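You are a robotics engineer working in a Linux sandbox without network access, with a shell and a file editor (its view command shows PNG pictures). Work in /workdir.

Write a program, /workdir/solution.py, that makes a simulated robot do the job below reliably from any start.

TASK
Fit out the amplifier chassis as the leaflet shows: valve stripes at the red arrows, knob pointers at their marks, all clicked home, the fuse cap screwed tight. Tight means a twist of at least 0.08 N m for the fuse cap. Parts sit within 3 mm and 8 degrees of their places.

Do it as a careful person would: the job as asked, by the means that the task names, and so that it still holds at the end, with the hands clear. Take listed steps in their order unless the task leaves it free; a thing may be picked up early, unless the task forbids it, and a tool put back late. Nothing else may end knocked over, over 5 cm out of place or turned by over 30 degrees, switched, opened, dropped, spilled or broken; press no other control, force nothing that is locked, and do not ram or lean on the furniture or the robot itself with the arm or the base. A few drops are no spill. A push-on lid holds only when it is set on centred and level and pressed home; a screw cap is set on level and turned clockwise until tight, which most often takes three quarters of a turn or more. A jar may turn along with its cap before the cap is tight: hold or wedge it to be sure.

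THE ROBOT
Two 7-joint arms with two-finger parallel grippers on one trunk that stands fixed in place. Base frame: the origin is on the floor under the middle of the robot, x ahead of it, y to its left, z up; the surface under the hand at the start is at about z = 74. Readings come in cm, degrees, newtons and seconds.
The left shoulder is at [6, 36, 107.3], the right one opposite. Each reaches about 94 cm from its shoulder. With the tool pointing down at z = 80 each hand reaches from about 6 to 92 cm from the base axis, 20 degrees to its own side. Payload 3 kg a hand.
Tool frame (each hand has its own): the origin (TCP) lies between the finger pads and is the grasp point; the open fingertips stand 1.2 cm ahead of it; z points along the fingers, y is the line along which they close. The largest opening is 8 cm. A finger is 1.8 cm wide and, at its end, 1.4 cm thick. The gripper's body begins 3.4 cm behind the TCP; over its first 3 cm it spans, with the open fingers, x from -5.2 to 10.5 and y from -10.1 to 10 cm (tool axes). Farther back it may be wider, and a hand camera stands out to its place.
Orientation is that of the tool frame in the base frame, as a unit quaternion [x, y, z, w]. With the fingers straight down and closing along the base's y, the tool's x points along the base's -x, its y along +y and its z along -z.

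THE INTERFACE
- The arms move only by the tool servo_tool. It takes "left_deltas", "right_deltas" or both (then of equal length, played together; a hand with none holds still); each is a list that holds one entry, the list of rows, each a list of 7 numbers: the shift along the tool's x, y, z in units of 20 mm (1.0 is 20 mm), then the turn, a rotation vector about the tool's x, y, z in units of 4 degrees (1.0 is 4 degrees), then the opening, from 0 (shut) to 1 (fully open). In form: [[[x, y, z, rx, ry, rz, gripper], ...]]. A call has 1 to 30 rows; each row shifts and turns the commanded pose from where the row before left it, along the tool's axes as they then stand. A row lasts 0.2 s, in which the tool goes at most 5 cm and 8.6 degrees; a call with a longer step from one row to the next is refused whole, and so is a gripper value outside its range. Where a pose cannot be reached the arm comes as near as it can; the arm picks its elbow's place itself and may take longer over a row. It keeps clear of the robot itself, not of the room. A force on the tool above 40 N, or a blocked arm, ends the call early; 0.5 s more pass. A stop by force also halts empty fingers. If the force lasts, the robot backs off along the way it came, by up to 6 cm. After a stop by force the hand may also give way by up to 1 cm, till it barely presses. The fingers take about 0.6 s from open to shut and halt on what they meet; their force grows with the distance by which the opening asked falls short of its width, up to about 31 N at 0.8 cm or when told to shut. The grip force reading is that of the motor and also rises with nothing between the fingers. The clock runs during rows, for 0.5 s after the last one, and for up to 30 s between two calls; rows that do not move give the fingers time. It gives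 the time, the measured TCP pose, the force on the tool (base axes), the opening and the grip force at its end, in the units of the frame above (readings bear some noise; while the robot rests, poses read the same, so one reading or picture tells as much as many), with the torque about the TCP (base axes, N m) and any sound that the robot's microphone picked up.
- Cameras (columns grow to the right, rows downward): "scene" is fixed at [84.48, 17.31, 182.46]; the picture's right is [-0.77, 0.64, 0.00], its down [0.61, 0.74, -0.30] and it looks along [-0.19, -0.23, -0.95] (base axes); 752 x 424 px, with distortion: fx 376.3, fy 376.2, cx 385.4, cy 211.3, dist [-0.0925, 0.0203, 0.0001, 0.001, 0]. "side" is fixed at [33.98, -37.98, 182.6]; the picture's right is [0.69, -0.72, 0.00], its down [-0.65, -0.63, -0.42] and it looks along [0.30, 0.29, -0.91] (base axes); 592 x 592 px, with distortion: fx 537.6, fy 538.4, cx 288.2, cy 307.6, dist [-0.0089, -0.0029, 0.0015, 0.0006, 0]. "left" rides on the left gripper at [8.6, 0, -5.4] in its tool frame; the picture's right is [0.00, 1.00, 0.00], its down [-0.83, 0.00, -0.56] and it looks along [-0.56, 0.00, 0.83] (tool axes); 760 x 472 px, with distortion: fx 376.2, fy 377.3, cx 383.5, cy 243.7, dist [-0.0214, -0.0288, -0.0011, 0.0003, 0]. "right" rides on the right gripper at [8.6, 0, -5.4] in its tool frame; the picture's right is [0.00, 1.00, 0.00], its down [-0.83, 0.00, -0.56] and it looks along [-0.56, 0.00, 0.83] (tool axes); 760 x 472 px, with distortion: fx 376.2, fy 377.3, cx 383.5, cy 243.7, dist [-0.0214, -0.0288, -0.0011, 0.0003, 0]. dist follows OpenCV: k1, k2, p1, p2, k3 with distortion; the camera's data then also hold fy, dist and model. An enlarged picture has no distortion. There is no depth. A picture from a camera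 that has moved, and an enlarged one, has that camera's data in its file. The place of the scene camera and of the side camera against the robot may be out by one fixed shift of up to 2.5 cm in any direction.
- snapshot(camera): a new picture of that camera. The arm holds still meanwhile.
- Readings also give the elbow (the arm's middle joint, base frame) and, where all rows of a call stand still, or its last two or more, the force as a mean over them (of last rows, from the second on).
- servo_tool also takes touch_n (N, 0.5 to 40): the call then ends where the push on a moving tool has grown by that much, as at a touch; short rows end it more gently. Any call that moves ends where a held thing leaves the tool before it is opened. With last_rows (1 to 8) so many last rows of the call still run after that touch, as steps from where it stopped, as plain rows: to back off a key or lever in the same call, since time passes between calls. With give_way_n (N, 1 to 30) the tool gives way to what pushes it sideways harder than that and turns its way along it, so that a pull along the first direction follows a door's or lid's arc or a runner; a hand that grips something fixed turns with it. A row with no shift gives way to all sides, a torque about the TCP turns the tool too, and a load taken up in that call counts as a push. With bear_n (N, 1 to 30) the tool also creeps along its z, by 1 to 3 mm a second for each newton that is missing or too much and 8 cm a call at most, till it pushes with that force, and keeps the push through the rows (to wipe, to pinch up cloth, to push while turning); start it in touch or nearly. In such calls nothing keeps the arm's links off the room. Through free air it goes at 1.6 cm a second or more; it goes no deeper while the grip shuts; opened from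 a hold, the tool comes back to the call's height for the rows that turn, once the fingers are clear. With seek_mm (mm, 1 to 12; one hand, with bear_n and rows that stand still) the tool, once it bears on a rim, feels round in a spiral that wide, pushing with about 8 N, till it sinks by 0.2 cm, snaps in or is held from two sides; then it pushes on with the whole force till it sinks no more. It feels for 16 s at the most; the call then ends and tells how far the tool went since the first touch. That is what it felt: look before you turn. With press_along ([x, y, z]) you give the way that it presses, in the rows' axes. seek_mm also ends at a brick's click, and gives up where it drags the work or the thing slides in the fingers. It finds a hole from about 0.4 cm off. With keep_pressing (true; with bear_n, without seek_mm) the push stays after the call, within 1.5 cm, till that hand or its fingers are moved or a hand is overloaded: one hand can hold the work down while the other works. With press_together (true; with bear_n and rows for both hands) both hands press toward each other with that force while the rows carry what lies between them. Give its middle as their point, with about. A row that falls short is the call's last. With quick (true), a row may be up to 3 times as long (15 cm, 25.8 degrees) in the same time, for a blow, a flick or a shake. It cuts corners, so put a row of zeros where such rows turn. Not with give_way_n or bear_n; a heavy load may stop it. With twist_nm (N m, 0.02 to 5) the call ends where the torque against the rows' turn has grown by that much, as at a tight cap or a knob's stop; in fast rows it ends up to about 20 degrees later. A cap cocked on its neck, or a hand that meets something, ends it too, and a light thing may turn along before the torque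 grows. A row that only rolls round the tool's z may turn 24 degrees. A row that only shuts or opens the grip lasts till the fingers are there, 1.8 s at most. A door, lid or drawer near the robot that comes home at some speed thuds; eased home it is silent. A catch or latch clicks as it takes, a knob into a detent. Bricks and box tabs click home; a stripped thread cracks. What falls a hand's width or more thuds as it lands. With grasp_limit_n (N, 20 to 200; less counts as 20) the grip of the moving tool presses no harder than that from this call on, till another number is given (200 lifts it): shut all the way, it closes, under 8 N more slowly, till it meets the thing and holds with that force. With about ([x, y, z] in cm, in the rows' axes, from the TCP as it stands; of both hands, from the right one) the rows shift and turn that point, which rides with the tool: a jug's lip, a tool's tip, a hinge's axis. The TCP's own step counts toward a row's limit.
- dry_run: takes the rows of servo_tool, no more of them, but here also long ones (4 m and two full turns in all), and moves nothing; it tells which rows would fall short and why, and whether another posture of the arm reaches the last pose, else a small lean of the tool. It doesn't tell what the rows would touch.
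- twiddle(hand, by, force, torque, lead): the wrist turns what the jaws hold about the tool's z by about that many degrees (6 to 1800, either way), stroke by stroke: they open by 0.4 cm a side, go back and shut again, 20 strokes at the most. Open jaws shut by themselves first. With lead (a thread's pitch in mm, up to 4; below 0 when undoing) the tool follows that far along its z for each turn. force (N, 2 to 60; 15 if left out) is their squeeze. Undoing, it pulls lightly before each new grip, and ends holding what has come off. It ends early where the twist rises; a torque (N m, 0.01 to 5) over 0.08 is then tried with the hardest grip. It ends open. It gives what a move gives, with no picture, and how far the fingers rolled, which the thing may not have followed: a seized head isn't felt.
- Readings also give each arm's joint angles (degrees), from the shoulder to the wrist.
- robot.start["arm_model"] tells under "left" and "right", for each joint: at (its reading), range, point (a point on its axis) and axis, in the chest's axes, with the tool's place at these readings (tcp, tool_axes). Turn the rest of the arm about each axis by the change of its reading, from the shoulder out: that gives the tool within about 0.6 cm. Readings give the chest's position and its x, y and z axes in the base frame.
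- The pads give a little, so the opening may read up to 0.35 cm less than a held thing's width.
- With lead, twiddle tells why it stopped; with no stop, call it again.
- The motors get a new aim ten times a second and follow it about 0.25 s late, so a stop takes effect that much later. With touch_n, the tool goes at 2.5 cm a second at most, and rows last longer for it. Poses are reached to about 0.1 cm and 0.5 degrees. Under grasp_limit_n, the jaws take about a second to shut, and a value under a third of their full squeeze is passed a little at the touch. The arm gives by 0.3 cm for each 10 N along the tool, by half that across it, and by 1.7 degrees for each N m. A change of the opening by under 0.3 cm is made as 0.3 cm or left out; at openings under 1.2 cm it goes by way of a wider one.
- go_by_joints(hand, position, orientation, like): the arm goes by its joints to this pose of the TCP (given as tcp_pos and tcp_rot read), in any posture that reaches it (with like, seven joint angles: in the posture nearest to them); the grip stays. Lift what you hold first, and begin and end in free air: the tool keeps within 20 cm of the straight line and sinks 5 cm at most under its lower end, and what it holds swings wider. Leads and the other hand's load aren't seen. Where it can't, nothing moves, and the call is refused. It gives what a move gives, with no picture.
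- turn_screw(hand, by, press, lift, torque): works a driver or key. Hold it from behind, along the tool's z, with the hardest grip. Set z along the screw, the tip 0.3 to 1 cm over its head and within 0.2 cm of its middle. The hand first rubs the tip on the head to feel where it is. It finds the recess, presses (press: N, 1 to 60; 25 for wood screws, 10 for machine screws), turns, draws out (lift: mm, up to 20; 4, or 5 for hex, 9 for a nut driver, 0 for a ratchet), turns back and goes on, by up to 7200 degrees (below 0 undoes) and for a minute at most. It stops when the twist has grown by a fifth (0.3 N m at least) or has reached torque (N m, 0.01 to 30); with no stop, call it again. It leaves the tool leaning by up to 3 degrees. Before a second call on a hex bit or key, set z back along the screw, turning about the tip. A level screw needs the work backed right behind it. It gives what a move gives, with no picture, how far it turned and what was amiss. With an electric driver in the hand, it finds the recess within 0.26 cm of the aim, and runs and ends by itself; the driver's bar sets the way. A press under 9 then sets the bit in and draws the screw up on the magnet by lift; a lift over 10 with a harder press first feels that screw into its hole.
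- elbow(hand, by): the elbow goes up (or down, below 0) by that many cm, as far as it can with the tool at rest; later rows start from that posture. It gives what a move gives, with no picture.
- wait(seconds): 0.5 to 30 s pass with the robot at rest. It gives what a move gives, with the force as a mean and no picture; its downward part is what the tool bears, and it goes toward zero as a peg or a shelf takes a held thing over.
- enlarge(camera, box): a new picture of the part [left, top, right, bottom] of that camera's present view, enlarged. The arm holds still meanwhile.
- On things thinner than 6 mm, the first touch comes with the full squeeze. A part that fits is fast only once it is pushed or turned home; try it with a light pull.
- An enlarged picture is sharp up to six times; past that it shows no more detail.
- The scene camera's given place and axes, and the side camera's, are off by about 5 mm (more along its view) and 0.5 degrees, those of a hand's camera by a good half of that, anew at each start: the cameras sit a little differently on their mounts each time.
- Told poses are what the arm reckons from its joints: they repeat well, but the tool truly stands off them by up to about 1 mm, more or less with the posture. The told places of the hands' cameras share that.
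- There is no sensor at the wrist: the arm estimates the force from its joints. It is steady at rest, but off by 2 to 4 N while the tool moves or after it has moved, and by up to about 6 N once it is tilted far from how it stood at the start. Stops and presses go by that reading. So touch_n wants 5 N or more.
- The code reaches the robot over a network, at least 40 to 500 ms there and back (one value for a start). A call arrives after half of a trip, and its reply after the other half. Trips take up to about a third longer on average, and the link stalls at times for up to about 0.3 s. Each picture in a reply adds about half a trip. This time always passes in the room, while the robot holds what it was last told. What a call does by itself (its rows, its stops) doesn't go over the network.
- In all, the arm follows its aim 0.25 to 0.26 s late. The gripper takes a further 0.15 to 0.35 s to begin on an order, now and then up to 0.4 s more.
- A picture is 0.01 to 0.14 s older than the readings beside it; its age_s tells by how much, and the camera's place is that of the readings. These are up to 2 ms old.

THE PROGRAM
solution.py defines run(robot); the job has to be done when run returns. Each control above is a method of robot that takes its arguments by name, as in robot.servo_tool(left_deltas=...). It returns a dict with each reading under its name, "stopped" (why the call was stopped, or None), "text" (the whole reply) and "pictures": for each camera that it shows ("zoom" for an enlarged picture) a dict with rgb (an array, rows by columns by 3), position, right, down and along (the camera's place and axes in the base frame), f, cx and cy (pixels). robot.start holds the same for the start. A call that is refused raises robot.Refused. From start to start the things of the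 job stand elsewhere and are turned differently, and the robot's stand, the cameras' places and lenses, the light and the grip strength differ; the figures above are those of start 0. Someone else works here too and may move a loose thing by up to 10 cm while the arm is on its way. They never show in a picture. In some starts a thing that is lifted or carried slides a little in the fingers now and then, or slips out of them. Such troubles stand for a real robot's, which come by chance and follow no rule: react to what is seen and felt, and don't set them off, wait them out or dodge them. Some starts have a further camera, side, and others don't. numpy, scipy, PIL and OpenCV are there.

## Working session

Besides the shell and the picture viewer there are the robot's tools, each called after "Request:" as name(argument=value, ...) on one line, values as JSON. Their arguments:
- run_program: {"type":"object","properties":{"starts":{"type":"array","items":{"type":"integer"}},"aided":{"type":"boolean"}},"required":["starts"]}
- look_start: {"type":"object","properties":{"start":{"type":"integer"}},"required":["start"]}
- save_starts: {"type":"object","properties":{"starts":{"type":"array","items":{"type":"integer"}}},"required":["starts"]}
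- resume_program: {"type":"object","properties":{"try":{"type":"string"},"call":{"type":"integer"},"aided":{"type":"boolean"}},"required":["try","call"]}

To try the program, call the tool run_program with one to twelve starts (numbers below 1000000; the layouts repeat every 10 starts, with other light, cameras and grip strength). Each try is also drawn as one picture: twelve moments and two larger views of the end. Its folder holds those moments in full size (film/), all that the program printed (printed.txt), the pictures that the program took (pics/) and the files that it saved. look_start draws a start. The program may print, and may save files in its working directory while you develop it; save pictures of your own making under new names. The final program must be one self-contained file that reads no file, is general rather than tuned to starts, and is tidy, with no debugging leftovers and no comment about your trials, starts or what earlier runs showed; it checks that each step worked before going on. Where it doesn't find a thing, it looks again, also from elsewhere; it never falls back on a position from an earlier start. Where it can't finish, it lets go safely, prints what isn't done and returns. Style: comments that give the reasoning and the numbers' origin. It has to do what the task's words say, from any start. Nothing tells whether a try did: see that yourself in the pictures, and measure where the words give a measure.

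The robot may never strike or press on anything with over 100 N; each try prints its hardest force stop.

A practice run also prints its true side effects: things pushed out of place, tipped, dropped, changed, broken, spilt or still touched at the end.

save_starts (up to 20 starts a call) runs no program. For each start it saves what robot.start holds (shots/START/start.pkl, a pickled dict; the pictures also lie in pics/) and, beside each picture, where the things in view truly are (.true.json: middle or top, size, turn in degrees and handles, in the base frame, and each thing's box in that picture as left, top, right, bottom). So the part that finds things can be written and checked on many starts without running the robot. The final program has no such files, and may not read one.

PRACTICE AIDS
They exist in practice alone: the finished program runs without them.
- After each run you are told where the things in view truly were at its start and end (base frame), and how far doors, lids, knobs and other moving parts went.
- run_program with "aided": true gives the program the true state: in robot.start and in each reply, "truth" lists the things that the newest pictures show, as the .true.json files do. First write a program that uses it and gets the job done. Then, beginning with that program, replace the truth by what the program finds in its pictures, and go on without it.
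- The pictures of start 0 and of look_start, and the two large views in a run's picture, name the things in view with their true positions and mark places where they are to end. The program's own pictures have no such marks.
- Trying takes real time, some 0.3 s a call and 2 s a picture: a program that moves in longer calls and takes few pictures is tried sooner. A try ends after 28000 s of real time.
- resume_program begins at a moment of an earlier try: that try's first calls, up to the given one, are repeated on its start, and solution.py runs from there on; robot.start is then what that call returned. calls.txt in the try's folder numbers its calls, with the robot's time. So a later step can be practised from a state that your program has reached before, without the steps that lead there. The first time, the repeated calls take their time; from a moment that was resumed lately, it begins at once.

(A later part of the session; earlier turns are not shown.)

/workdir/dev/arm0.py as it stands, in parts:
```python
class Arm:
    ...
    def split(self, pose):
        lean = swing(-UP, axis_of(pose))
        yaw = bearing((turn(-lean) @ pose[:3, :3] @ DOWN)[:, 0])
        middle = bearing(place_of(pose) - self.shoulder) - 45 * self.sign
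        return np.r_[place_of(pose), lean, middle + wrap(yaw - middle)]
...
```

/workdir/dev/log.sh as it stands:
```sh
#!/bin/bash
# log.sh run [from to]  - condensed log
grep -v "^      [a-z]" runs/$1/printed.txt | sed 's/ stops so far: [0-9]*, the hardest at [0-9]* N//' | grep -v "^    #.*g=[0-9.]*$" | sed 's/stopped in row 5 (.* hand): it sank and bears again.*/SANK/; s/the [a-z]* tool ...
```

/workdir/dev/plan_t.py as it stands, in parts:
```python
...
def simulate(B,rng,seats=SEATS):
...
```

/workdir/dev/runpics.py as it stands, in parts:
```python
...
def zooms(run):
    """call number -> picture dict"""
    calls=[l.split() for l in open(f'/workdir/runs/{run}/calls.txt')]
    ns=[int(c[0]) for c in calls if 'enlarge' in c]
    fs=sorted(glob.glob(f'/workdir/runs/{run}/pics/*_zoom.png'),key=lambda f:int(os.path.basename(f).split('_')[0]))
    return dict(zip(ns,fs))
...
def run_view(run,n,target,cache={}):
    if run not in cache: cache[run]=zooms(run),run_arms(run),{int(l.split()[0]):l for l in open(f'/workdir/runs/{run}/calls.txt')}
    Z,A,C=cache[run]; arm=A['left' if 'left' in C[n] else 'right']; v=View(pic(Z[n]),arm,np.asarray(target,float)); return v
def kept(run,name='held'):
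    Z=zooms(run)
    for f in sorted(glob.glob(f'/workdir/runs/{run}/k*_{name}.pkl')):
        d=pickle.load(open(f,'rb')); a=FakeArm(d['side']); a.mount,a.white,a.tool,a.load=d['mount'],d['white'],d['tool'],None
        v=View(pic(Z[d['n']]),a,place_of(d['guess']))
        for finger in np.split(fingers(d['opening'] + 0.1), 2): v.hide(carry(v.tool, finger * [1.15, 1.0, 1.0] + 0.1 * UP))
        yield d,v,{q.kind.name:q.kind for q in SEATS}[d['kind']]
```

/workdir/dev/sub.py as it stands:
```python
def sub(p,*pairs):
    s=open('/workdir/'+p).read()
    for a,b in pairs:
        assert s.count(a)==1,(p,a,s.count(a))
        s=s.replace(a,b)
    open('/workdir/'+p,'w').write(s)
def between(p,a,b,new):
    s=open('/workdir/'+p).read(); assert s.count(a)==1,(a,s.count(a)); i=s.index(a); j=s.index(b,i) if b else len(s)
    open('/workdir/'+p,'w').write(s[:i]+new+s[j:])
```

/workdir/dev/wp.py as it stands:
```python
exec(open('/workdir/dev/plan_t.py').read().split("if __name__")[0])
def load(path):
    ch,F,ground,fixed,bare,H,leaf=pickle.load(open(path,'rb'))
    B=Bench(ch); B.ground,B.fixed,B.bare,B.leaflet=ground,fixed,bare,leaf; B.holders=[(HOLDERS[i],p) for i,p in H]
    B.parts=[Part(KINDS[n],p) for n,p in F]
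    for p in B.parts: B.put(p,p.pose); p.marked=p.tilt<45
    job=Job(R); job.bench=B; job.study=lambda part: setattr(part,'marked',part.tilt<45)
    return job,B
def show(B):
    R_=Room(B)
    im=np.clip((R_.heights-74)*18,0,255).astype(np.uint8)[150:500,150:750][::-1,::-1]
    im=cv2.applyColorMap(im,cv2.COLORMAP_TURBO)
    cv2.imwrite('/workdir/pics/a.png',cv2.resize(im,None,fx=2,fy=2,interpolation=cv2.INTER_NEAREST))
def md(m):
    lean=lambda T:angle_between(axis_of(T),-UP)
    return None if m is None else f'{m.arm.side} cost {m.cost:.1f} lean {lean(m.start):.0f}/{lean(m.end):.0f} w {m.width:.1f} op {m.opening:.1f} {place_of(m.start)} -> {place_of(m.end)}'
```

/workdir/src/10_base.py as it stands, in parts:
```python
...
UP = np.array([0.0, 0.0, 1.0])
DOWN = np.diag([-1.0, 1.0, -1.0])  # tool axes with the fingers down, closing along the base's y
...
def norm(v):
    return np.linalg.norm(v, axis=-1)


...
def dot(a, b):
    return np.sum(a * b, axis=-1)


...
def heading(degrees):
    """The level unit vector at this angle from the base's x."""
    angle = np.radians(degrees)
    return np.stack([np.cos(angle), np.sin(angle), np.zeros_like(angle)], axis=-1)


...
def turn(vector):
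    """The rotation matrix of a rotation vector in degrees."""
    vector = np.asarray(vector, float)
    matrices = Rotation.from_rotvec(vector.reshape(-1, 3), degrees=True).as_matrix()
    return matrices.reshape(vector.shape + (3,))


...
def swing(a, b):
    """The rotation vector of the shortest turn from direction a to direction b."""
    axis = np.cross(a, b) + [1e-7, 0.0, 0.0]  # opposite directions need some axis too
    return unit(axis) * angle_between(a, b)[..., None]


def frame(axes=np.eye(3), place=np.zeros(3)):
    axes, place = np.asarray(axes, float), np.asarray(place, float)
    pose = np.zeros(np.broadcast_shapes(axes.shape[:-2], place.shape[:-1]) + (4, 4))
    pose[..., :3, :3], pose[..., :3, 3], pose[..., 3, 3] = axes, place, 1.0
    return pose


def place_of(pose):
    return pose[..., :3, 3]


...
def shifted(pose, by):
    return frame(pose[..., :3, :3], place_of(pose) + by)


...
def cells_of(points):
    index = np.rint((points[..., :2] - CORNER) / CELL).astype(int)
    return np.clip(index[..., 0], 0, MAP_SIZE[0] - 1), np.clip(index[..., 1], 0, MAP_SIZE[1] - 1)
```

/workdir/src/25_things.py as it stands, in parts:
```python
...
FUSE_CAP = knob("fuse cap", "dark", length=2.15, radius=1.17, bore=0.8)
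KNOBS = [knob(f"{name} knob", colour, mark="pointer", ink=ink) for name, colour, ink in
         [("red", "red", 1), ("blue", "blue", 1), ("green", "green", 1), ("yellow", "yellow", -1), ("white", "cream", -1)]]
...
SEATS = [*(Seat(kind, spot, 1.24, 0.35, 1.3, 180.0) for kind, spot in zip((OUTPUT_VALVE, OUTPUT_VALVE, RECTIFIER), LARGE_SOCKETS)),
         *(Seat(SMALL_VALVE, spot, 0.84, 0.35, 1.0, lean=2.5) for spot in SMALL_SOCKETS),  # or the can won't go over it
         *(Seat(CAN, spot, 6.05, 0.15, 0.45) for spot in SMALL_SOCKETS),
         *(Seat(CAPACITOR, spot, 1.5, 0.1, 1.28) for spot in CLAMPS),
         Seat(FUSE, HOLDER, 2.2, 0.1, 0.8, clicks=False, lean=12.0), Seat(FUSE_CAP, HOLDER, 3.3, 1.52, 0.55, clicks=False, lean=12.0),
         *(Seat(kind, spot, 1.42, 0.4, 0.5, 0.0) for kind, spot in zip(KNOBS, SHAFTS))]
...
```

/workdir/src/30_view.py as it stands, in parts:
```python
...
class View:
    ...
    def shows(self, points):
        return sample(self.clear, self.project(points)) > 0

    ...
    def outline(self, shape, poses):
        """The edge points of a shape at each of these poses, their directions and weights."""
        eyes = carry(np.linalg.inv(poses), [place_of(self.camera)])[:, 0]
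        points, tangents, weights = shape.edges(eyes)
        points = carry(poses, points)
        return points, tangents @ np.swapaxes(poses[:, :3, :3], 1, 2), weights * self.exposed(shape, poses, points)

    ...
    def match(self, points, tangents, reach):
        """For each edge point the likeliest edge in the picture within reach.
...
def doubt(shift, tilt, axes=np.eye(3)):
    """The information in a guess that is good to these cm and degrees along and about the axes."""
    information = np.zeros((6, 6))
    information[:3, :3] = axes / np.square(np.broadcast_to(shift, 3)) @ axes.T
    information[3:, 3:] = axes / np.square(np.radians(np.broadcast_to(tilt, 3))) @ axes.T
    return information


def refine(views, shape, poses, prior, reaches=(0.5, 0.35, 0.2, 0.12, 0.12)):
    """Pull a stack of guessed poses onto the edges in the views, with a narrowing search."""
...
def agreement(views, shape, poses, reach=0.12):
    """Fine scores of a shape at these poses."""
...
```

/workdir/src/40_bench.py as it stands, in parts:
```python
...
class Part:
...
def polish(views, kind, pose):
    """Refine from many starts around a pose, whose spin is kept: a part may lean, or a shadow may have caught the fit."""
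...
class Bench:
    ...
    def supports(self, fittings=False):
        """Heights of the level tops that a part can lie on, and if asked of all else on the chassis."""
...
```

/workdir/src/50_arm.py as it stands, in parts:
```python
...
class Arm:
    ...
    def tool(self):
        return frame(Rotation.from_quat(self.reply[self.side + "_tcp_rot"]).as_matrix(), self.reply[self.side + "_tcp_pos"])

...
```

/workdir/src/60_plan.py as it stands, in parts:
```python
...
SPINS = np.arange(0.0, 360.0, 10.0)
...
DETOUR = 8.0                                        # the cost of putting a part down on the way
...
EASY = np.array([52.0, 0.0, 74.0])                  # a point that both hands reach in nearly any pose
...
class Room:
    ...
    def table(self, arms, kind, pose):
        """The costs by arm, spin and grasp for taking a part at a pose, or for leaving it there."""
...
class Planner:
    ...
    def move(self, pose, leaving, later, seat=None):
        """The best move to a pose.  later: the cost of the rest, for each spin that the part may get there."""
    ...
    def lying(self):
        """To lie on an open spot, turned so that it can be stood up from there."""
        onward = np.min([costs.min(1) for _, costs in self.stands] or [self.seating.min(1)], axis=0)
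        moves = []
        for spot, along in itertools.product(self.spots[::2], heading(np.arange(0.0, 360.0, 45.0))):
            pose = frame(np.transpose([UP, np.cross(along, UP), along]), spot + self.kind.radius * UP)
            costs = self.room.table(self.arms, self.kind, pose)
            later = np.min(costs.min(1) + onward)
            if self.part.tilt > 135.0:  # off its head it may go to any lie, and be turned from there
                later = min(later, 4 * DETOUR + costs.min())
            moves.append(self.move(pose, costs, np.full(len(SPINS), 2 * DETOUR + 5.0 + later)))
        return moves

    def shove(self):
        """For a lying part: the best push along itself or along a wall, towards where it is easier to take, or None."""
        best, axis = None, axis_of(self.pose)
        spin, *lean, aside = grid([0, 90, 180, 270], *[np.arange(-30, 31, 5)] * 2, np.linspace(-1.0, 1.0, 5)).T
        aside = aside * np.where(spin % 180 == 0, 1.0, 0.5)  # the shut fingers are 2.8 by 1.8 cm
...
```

```bash
cd /workdir && cat > /tmp/e8.py <<'EOF'
exec(open('/workdir/dev/sub.py').read())
P='src/60_plan.py'
sub(P,("""            moves.append(self.move(pose, costs, np.full(len(SPINS), 2 * DETOUR + 5.0 + later)))
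        return moves
""","""            moves.append(self.move(pose, costs, np.full(len(SPINS), 2 * DETOUR + 5.0 + later)))
        for spot in self.spots if self.part.tilt > 135.0 else ():  # or, as it stands, to where the hand has more room to lean
            pose = frame(DOWN, spot + self.kind.length / 2 * UP)
            if norm(spot - self.part.place) > 8.0:
                moves.append(self.move(pose, self.room.table(self.arms, self.kind, pose), np.full(len(SPINS), 10 * DETOUR + norm(spot - EASY))))
        return moves
"""))
EOF
python3 /tmp/e8.py; cat > /tmp/d1.py <<'EOF'
exec(open('/workdir/dev/wp.py').read())
for kind in (KNOBS[0],FUSE_CAP):
 for xy in ([50,20],[62,30],[70,-40],[40,-50],[75,45]):
  job,B=load('/workdir/runs/030_start11/world_584.pkl'); seat=next(s for s in SEATS if s.kind is kind)
  B.parts=[p for p in B.parts if p.kind is not kind and p.kind is not FUSE_CAP]+[Part(kind,frame(turn([180.,0,0]),[*xy,B.supports()[cells_of(np.array([*xy,0]))]+kind.length/2]))]
  t=time.time(); print(xy,simulate(B,np.random.default_rng(0),[seat]),round(time.time()-t),flush=True)
EOF
cat > dev/ends.py <<'EOF'
exec(open('/workdir/dev/runpics.py').read())
from multiprocessing import Pool
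KINDS={q.kind.name:q.kind for q in SEATS}
def cases():
    for f in sorted(glob.glob('/workdir/runs/0[23]*_start*/printed.txt')):
        run=f.split('/')[-2]
        if not glob.glob(f'/workdir/runs/{run}/k*.pkl'): continue
        for l in open(f):
            m=re.match(r'  study #(\d+)-(\d+) (.*) views (\d) score ([\d.]+)/([\d.]+) \[(.*?)\] tilt ([\d.]+)/(-?\d+)',l)
            if m and 'off seat' not in l and (m[3]=='fuse cap' or 20<float(m[8])<160 or m[3]=='screening can'): yield run,int(m[1]),int(m[2]),m[3],np.array(m[7].split(),float),float(m[8]),float(m[9])
def evidence(views,shape,poses,reach=0.12):
    out=[]
    for view in views:
        own = refine([view], shape, poses, doubt(0.08, 0.5), (2 * reach, 1.2 * reach))
        points, tangents, weights = view.outline(shape, own)
        weights = weights * view.shows(points)
        out.append(dot(weights, view.match(points, tangents, reach)[2]-0.5))
    return np.array(out)
def views_for(c):
    run,a,b,name,p,tilt,brg=c; Z=zooms(run)
    try: V=[run_view(run,n,p) for n in Z if a<n<=b]
    except KeyError: return None,None
    pose=frame(turn(swing(UP,np.cos(np.radians(tilt))*UP+np.sin(np.radians(tilt))*heading(brg))),p)
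    return V,pose
def one(c):
    run,a,b,name,p,tilt,brg=c; kind=KINDS[name]; V,pose=views_for(c)
    if not V: return ''
    poses=np.array([polish(V,kind,pose@frame(turn([f,0.,0.]))) for f in (0.,180.)])
    s=agreement(V,kind.shape,poses); e=evidence(V,kind.shape,poses)
    return f'{run} #{a} {name[:10]:10} tilt {tilt:.0f} score {s.round(2)} ev {(e[:,0]-e[:,1]).round(1)} sum {(e[:,0]-e[:,1]).sum():.1f}'
if __name__=='__main__':
    np.set_printoptions(suppress=True)
    with Pool(4) as P:
        for r in P.imap(one,[c for c in cases() if len(sys.argv)<2 or c[3].startswith(sys.argv[1])]):
            if r: print(r,flush=True)
EOF
export OMP_NUM_THREADS=1; nproc; python3 /tmp/d1.py & python3 dev/ends.py fuse; wait
```

```text
1
021_start10 #651 fuse cap   tilt 0 score [0.61 0.56] ev [8.2 4.3 1.4 3.2 3.9] sum 20.9
021_start10 #664 fuse cap   tilt 0 score [0.63 0.58] ev [6.5 2.8 1.5 4.3 6. ] sum 21.1
021_start12 #545 fuse cap   tilt 0 score [0.72 0.65] ev [7.2 6.1] sum 13.2
021_start12 #551 fuse cap   tilt 0 score [0.75 0.68] ev [6.9 8.4] sum 15.3
021_start16 #676 fuse cap   tilt 90 score [0.6  0.54] ev [4.6 4.5 5.7] sum 14.8
021_start16 #695 fuse cap   tilt 0 score [0.65 0.62] ev [7.7 6.2 6.9 1.6 3.1] sum 25.4
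021_start17 #457 fuse cap   tilt 0 score [0.77 0.71] ev [5.2 2.9] sum 8.2
021_start17 #472 fuse cap   tilt 0 score [0.76 0.71] ev [9.5 4.6 3.8 7.  4. ] sum 29.0
021_start18 #553 fuse cap   tilt 0 score [0.66 0.61] ev [5.7 4.1 5.3] sum 15.1
030_start11 #496 fuse cap   tilt 89 score [0.62 0.48] ev [12.3  4.9  3.9] sum 21.1
030_start11 #516 fuse cap   tilt 88 score [0.68 0.65] ev [-11.  -10.8 -10.7 -11.5 -11.7] sum -55.7
030_start11 #539 fuse cap   tilt 180 score [0.88 0.85] ev [9.  8.7 7.4 8.7 9. ] sum 42.8
030_start11 #577 fuse cap   tilt 180 score [0.68 0.65] ev [ 2.1 10.1 -0.1] sum 12.2
030_start11 #809 fuse cap   tilt 180 score [0.83 0.86] ev [ 7.  11.4  5.9  6.5  9.1] sum 39.9
030_start13 #639 fuse cap   tilt 5 score [0.76 0.69] ev [7.3 3.9] sum 11.2
030_start14 #674 fuse cap   tilt 90 score [0.55 0.46] ev [ 5.6 11.6  4.8] sum 22.0
030_start14 #693 fuse cap   tilt 0 score [0.64 0.59] ev [3.4 6.7 5.3 7.9 7. ] sum 30.3
030_start14 #852 fuse cap   tilt 24 score [0.38 0.34] ev [ 9.7 -4.9 -3.6] sum 1.2
030_start14 #870 fuse cap   tilt 6 score [0.38 0.35] ev [1.2 2.8 8.1] sum 12.1
030_start14 #891 fuse cap   tilt 6 score [0.53 0.41] ev [9.2 9.8 4. ] sum 23.0
030_start14 #901 fuse cap   tilt 12 score [0.49 0.39] ev [7.7 3.8 5.3] sum 16.8
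030_start14 #907 fuse cap   tilt 10 score [0.52 0.4 ] ev [ 3.2  8.5 13.7] sum 25.4
030_start14 #915 fuse cap   tilt 13 score [0.51 0.39] ev [ 3.6  6.9 15.5] sum 26.0
030_start14 #931 fuse cap   tilt 12 score [0.52 0.41] ev [ 3.8 10.9  7.1] sum 21.9
030_start14 #940 fuse cap   tilt 14 score [0.51 0.4 ] ev [6.  0.4 4.8] sum 11.2
030_start14 #956 fuse cap   tilt 8 score [0.53 0.4 ] ev [7.8 7.7 1.6] sum 17.1
030_start14 #975 fuse cap   tilt 9 score [0.54 0.43] ev [1.2 7.8 4.7] sum 13.7
030_start14 #983 fuse cap   tilt 11 score [0.51 0.4 ] ev [7.8 7.5 3. ] sum 18.3
030_start14 #990 fuse cap   tilt 12 score [0.5 0.4] ev [0.7 3.9 4.3] sum 8.9
030_start14 #998 fuse cap   tilt 11 score [0.52 0.41] ev [0.6 4.  6.7] sum 11.3
030_start14 #1015 fuse cap   tilt 9 score [0.52 0.42] ev [0.9 5.5 7.4] sum 13.8
030_start14 #1024 fuse cap   tilt 8 score [0.53 0.4 ] ev [2.6 7.  6.7] sum 16.4
030_start14 #1407 fuse cap   tilt 0 score [0.59 0.47] ev [5.  8.  4.6] sum 17.6
030_start14 #1428 fuse cap   tilt 0 score [0.59 0.49] ev [7.2 6.1 4.3] sum 17.6
030_start15 #554 fuse cap   tilt 0 score [0.77 0.71] ev [7.7 2.9] sum 10.5
030_start19 #689 fuse cap   tilt 0 score [0.54 0.48] ev [3.7 5.4 4.8] sum 13.9
030_start19 #697 fuse cap   tilt 0 score [0.64 0.6 ] ev [3.6 4.8 6.1] sum 14.5
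[50, 20] ['red knob: r15/15(95)_ l38/52(50)_ r52/38(28) l7/8(5)'] 19
[62, 30] ['red knob: l38/52(52)_ r53/38(28) r15/15(6)'] 7
[70, -40] ['red knob: r38/52(48)_ r53/38(26) r8/8(5)'] 7
[40, -50] ['red knob: r38/52(49)_ r53/38(30) r15/15(8)'] 7
[75, 45] ['red knob: l38/52(51)_ r52/38(28) r15/15(6)'] 7
[50, 20] ['fuse cap: l15/15(91)_ r38/52(49)_ l52/37(29) r0/0(7)'] 12
[62, 30] ['fuse cap: l38/52(51)_ r52/38(31) r0/0(7)'] 9
[70, -40] ['fuse cap: r38/52(47)_ r52/38(27) r0/0(6)'] 9
[40, -50] ['fuse cap: r38/52(48)_ r52/38(35) r0/0(7)'] 9
[75, 45] ['fuse cap: l38/52(50)_ r52/38(31) r0/0(7)'] 9
```

```bash
cd /workdir && export OMP_NUM_THREADS=1; sed -i 's/with Pool(4)/with Pool(1)/; s/or m\[3\]==.screening can.)/or m[3] in ("screening can","white knob","red knob"))/' dev/ends.py; for k in screen filter white; do timeout 170 python3 dev/ends.py $k | awk '{print $NF, $0}' | sort -n | (head -7; echo ...; tail -1) | cut -d' ' -f2-; done
```

```text
030_start19 #551 screening  tilt 0 score [0.57 0.6 ] ev [-25.1  20.9] sum -4.1
030_start11 #358 screening  tilt 89 score [0.73 0.74] ev [ 6.2 -8. ] sum -1.8
021_start10 #523 screening  tilt 90 score [0.77 0.78] ev [ 8.5 -9.5] sum -1.0
021_start12 #401 screening  tilt 0 score [0.88 0.81] ev [-0.3  6.8] sum 6.5
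030_start19 #532 screening  tilt 90 score [0.66 0.59] ev [ 7.9 -0.8] sum 7.1
021_start12 #382 screening  tilt 90 score [0.87 0.81] ev [-1.7  9.1] sum 7.4
030_start13 #436 screening  tilt 90 score [0.94 0.86] ev [4.9 3.6] sum 8.5
...
030_start19 #576 filter cap tilt 90 score [0.9  0.67] ev [8.1 7.4] sum 15.5
021_start16 #561 filter cap tilt 90 score [0.84 0.62] ev [8.3 9.6] sum 17.9
021_start12 #489 filter cap tilt 90 score [0.95 0.69] ev [ 8.6 11.3] sum 19.9
021_start18 #392 filter cap tilt 90 score [0.86 0.63] ev [10.2 10.6] sum 20.8
021_start12 #468 filter cap tilt 90 score [0.87 0.61] ev [15.   9.2] sum 24.3
021_start17 #329 filter cap tilt 99 score [0.91 0.6 ] ev [11.4 14.3] sum 25.8
030_start11 #440 filter cap tilt 90 score [0.97 0.76] ev [17.   8.7] sum 25.8
...
021_start18 #730 white knob tilt 0 score [0.95 0.78] ev [4.5 0.9] sum 5.4
021_start10 #837 white knob tilt 0 score [0.98 0.76] ev [3.7 3.6] sum 7.3
030_start19 #865 white knob tilt 0 score [0.69 0.58] ev [4.3 3.8] sum 8.0
030_start14 #1273 white knob tilt 0 score [0.88 0.7 ] ev [6.8 2.1] sum 9.0
021_start16 #860 white knob tilt 0 score [0.96 0.74] ev [6.5 2.9] sum 9.4
021_start17 #627 white knob tilt 0 score [0.96 0.77] ev [6.  3.6] sum 9.6
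030_start15 #718 white knob tilt 0 score [0.95 0.74] ev [3.2 7.3] sum 10.5
...
```

```bash
cd /workdir && export OMP_NUM_THREADS=1; cat > dev/held_t.py <<'EOF'
exec(open('/workdir/dev/runpics.py').read())
np.set_printoptions(precision=2,suppress=True,linewidth=200)
for run in sorted(os.path.basename(r) for r in glob.glob('/workdir/runs/0[23]*_start*') if len(glob.glob(r+'/k*held.pkl'))>5):
    log={int(m[1]):(float(m[2]),np.array(m[3].split(),float),m[4]) for l in open(f'/workdir/runs/{run}/printed.txt') if (m:=re.match(r'  held #(\d+) score ([\d.]+) shift \[(.*?)\].*? at (.*)',l))}
    for d,v,kind in kept(run):
        s,sh,rest=log[d['n']]
        if norm(sh)<0.17 and s>0.45: continue
        slides = np.r_[0.0, np.linspace(-0.9, 1.8, 10)]; guess=d['guess']
        poses = refine([v], kind.shape, shifted(guess, np.outer(slides, -UP)), doubt((0.04, 0.1, 0.04), 0.4, v.tool[:3, :3]), (0.2, 0.12, 0.08))
        sc=agreement([v],kind.shape,poses); k=np.argmax(sc+0.12*(slides==0))
        t=min(d['truth'] or [], key=lambda t: norm(place_of(guess) - t['centre']), default=None)
        tr=np.array(t['centre'])-place_of(guess) if t and norm(place_of(guess)-t['centre'])<2 else None
        print(run[-9:],d['n'],kind.name[:9],f'zero {sc[0]:.2f} best {sc[k]:.2f} @ {slides[k]:.1f} d',place_of(poses[k])-place_of(guess),'truth',tr)
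EOF
python3 dev/held_t.py
```

```text
1_start12 562 fuse cap zero 0.40 best 0.40 @ 0.0 d [ 0.01 -0.01  0.01] truth None
1_start16 515 screening zero 0.37 best 0.50 @ 0.9 d [-0.01 -0.01 -0.89] truth [ 0.1  -0.11 -0.24]
1_start16 631 filter ca zero 0.48 best 0.48 @ 0.0 d [-0.02  0.   -0.02] truth [-0.24  1.23  0.06]
1_start16 715 fuse cap zero 0.40 best 0.52 @ -0.3 d [-0.01 -0.01  0.29] truth None
0_start11 371 screening zero 0.64 best 0.81 @ -0.3 d [-0.02  0.03  0.29] truth [-0.1  -0.17 -0.14]
0_start13 818 white kno zero 0.42 best 0.75 @ 0.3 d [ 0.01  0.01 -0.3 ] truth None
0_start13 973 output va zero 0.40 best 0.40 @ 0.0 d [ 0.03 -0.   -0.01] truth [-0.07 -0.03 -0.11]
0_start14 412 screening zero 0.31 best 0.31 @ 0.0 d [-0.02 -0.    0.  ] truth [-0.21  1.31  0.01]
0_start14 427 screening zero 0.62 best 0.78 @ -0.3 d [-0.03  0.02  0.29] truth [-0.07 -0.14  0.2 ]
0_start14 469 filter ca zero 0.50 best 0.82 @ -0.3 d [-0.02  0.03  0.31] truth [ 0.06 -0.05  0.2 ]
0_start14 541 fuse zero 0.65 best 0.90 @ -0.3 d [-0.03  0.05  0.29] truth [-0.03 -0.08  0.27]
0_start14 690 fuse cap zero 0.15 best 0.28 @ 1.5 d [-0.01 -0.01 -1.5 ] truth None
0_start14 711 fuse cap zero 0.39 best 0.39 @ 0.0 d [-0.    0.02 -0.  ] truth None
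0_start14 867 fuse cap zero 0.46 best 0.46 @ 0.0 d [-0.  0. -0.] truth [0.1  0.1  0.39]
0_start14 888 fuse cap zero 0.29 best 0.29 @ 0.0 d [0.   0.   0.01] truth [-0.05 -0.21  0.48]
0_start14 928 fuse cap zero 0.35 best 0.35 @ 0.0 d [ 0.01 -0.    0.  ] truth [0.09 0.09 0.6 ]
0_start14 953 fuse cap zero 0.39 best 0.39 @ 0.0 d [-0.02  0.02  0.  ] truth [0.03 0.   0.57]
0_start14 971 fuse cap zero 0.29 best 0.29 @ 0.0 d [0. 0. 0.] truth [-0.05 -0.11  0.48]
0_start14 1012 fuse cap zero 0.41 best 0.41 @ 0.0 d [ 0.03 -0.01  0.  ] truth [ 0.06 -0.08  0.54]
0_start14 1038 fuse cap zero 0.32 best 0.45 @ -0.3 d [ 0.01 -0.01  0.31] truth [-0.04 -0.03  0.47]
0_start14 1053 red knob zero 0.42 best 0.89 @ -0.3 d [-0.04 -0.04  0.31] truth [-0.01 -0.04  0.29]
0_start14 1233 yellow kn zero 0.81 best 0.96 @ -0.3 d [ 0.  -0.   0.3] truth None
0_start14 1249 yellow kn zero 0.54 best 0.93 @ -0.3 d [-0.01 -0.05  0.31] truth None
0_start14 1442 fuse cap zero 0.41 best 0.41 @ 0.0 d [0.   0.01 0.01] truth None
0_start14 1468 fuse cap zero 0.37 best 0.37 @ 0.0 d [0. 0. 0.] truth None
0_start14 1494 fuse cap zero 0.31 best 0.31 @ 0.0 d [0.   0.01 0.  ] truth None
0_start14 1520 fuse cap zero 0.29 best 0.43 @ 0.3 d [ 0.   -0.02 -0.3 ] truth None
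0_start19 710 fuse cap zero 0.43 best 0.43 @ 0.0 d [ 0.01 -0.02  0.01] truth None
```

```bash
cd /workdir && W=220 dev/log.sh 021_start16 618 645 | head -24; echo; W=220 dev/log.sh 030_start14 355 432 | head -50; echo; W=220 dev/log.sh 030_start15 | grep -B6 -A6 "slipped"; python3 - <<'EOF'
import cv2,numpy as np
ims=[cv2.imread(f) for f in ('/workdir/runs/021_start16/o0631_held.jpg','/workdir/runs/030_start14/o0412_held.jpg','/workdir/runs/021_start16/o0515_held.jpg','/workdir/runs/030_start11/o0371_held.jpg')]
ims=[cv2.resize(i,(570,354)) for i in ims]
cv2.imwrite('/workdir/pics/a.png',np.vstack([np.hstack(ims[:2]),np.hstack(ims[2:])]))
EOF
```

```text
 move #621 right cost 17.6 lean 45/45 w 3.5 op 5.5 from [ 62.27 -38.62 76.9 ] to [ 61.06 -37.35 79.77] 
 hover #624 score 0.71 shift [-0. -0. -0.]
 gripped #627 o=3.38 hold [ 1.16 -0. 1.69]
 held #631 score 0.43 shift [0. 0.01 0. ] spin -0.0 at [ 61.04 -37.03 79.54] | [60.8, -35.8, 79.6] tilt 0 yaw -114.0
 #632 t=1757 r {'touch_n': 5.0} p=[61.11, -37.39, 79.69] F=[-2.3, -0.9, 0.2] o=3.32 g=34.2 TOUCH
 study #634-638 filter capacitor views 2 score 0.85/0.59 [ 60.89 -35.79 77.72] tilt 0.0/78 spin 90.5 moved [-0.15 1.23 0.05] | [60.9, -35.8, 77.7] tilt 0 yaw -114.0
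 move #638 right cost 2.3 lean 7/7 w 3.5 op 5.5 from [ 60.89 -35.79 79.42] to [ 69.67 -23.39 84.05] SEAT 
 hover #640 score 0.87 shift [-0.05 0.03 0. ]
 gripped #643 o=3.42 hold [0.27 0. 1.73]

 #357 t=942 r {'touch_n': 7.0} p=[74.47, -4.4, 85.83] F=[-0.5, -0.1, 3.5] o=2.64 g=40.9 TOUCH
 press #357 ok False above 0.82 off [0.08 0.1 ]
 #361 t=959 r {'touch_n': 7.0} p=[74.47, -4.42, 85.84] F=[4.1, -1.4, 2.8] o=2.64 g=41.0 TOUCH
 press #361 ok False above 0.83 off [0.12 0.04]
 #365 t=975 r {'touch_n': 7.0} p=[74.51, -4.54, 85.84] F=[1.3, -0.1, 3.2] o=2.64 g=41.1 TOUCH
 press #365 ok False above 0.83 off [0.11 0.04]
 #369 t=991 r {'touch_n': 7.0} p=[74.47, -4.41, 85.82] F=[0.4, 0.1, 1.1] o=2.64 g=40.7 TOUCH
 press #369 ok False above 0.81 off [0.01 0.01]
 #373 t=1007 r {'touch_n': 7.0} p=[74.41, -4.44, 85.82] F=[3.2, -0.9, 1.7] o=2.64 g=40.7 TOUCH
 press #373 ok False above 0.81 off [0.13 0.08]
 #377 t=1024 r {'touch_n': 7.0} p=[74.55, -4.56, 85.78] F=[1.0, 0.3, 0.3] o=2.64 g=41.0 TOUCH
 press #377 ok False above 0.77 off [0.04 0.01]
 #381 t=1040 r {'touch_n': 7.0} p=[74.46, -4.35, 85.81] F=[2.9, -0.1, 3.5] o=2.64 g=40.7 TOUCH
 press #381 ok False above 0.80 off [0.1 0.01]
 #385 t=1056 r {'touch_n': 7.0} p=[74.41, -4.58, 85.81] F=[1.7, 0.5, 3.3] o=2.64 g=40.8 TOUCH
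 press #385 ok False above 0.80 off [0.09 0.06]
 held #388 score 0.91 shift [ 0. 0.03 -0.02] spin 0.0 at [74.41 -4.4 89.78] | [74.4, -4.5, 89.9] tilt 2 yaw 175.0
 chassis #388 n 75 (([-0.09, 0.01, 0.01]), 0.84)
 #391 t=1075 r {'touch_n': 7.0} p=[74.63, -4.48, 85.12] F=[1.8, -3.6, 3.2] o=2.64 g=40.7 TOUCH
 #392 t=1079 r {'touch_n': 33.0} p=[74.62, -4.49, 84.97] F=[6.6, -3.3, 26.3] o=2.64 g=40.6 heard: snap
 press #393 ok True above -0.03 off [0.11 0. ]
 study #396-398 screening can views 2 score 0.91/0.69 [74.56 -4.41 82.52] tilt 0.0/2 spin 109.9 moved [-0.12 -0.01 0.02] off seat [0.13 0.05 0. ] | [74.6, -4.5, 82.5] tilt 2 yaw 40.0
=== 8 screening can #398 t=1089 real=802
 study #398-402 screening can views 2 score 0.90/0.70 [ 87.46 -36.63 75.96] tilt 90.2/-145 spin -55.6 moved [-0.18 -0.03 0.46] | [87.6, -36.7, 76.2] tilt 90 yaw -55.0
 move #402 right cost 26.2 lean 45/45 w 2.8 op 4.8 from [ 87.14 -36.85 76.29] to [ 65.66 -32.73 78.23] 
 hover #405 score 0.83 shift [ 0.15 -0.12 0. ]
 gripped #408 o=2.68 hold [ 0. -0. 0.53]
 held #412 score 0.31 shift [-0. 0.02 -0. ] spin 0.0 at [ 65.6 -32.32 79.69] | [65.4, -31.0, 79.7] tilt 0 yaw -92.0
 #413 t=1134 r {'touch_n': 5.0} p=[65.68, -32.78, 78.47] F=[-0.3, -0.5, 2.1] o=2.48 g=41.2 TOUCH
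 study #415-419 screening can views 2 score 0.94/0.70 [ 65.28 -30.89 77.85] tilt 0.0/-32 spin -116.3 moved [-0.32 1.53 -0.25] | [65.4, -31.0, 78.0] tilt 0 yaw -91.0
 move #419 right cost 2.1 lean 0/0 w 2.8 op 4.8 from [ 65.28 -30.89 79.9 ] to [ 74.41 -10.47 84.55] SEAT 
 hover #421 score 0.92 shift [0.03 0.01 0.01]
 gripped #424 o=2.64 hold [-0.04 0. 2.11]
 held #427 score 0.79 shift [ 0. 0.04 -0.29] spin 0.0 at [ 74.44 -10.53 89.99] | [74.4, -10.7, 89.9] tilt 1 yaw -155.0
 chassis #427 n 123 (([0.02, 0.02, 0.02]), 0.84)
 #430 t=1177 r {'touch_n': 7.0} p=[74.49, -10.49, 85.48] F=[2.6, -1.9, 3.6] o=2.64 g=41.2 TOUCH
 press #430 ok False above 1.14 off [0.07 0.02]

=== 8 screening can #384 t=987 real=683
 study #384-390 screening can views 2 score 0.91/0.76 [ 81.48 -14.1 78.07] tilt 0.0/-131 spin -0.0 moved [ 0.02 -0.01 0. ] | [81.5, -14.0, 78.0] tilt 0 yaw -90.0
 move #390 right cost 4.2 lean 8/7 w 2.8 op 4.8 from [ 81.48 -14.1 80.12] to [69.65 9.43 84.77] SEAT 
 hover #392 score 0.88 shift [-0.01 -0.04 -0.01]
 gripped #395 o=2.7 hold [0.3 0. 2.06]
 #397 t=1019 r p=[81.52, -14.19, 88.8] F=[-2.6, 0.6, 0.7] o=0.0 g=33.6 stopped in row 5 (right hand): the held thing left the tool
Trouble: the screening can slipped out of the fingers.
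found 18 #405 t=1033 real=704 chassis [71.45 8.93 79.32] tilt 0.0/93 spin -0.0 holders 3
 study #405-409 screening can views 2 score 0.90/0.72 [ 81.68 -14.48 78.07] tilt 0.0/77 spin -0.0 moved [0.05 0.02 0. ] | [81.7, -14.4, 78.0] tilt 0 yaw -109.0
 move #409 right cost 4.2 lean 7/7 w 2.8 op 4.8 from [ 81.68 -14.48 80.12] to [69.65 9.43 84.77] SEAT 
 hover #411 score 0.86 shift [-0.03 -0.05 -0.01]
 gripped #414 o=2.65 hold [0.25 0. 2. ]
 held #417 score 0.88 shift [-0. -0.02 0.01] spin -0.0 at [69.69 9.5 89.85] | [69.7, 9.5, 89.9] tilt 0 yaw -128.0
```

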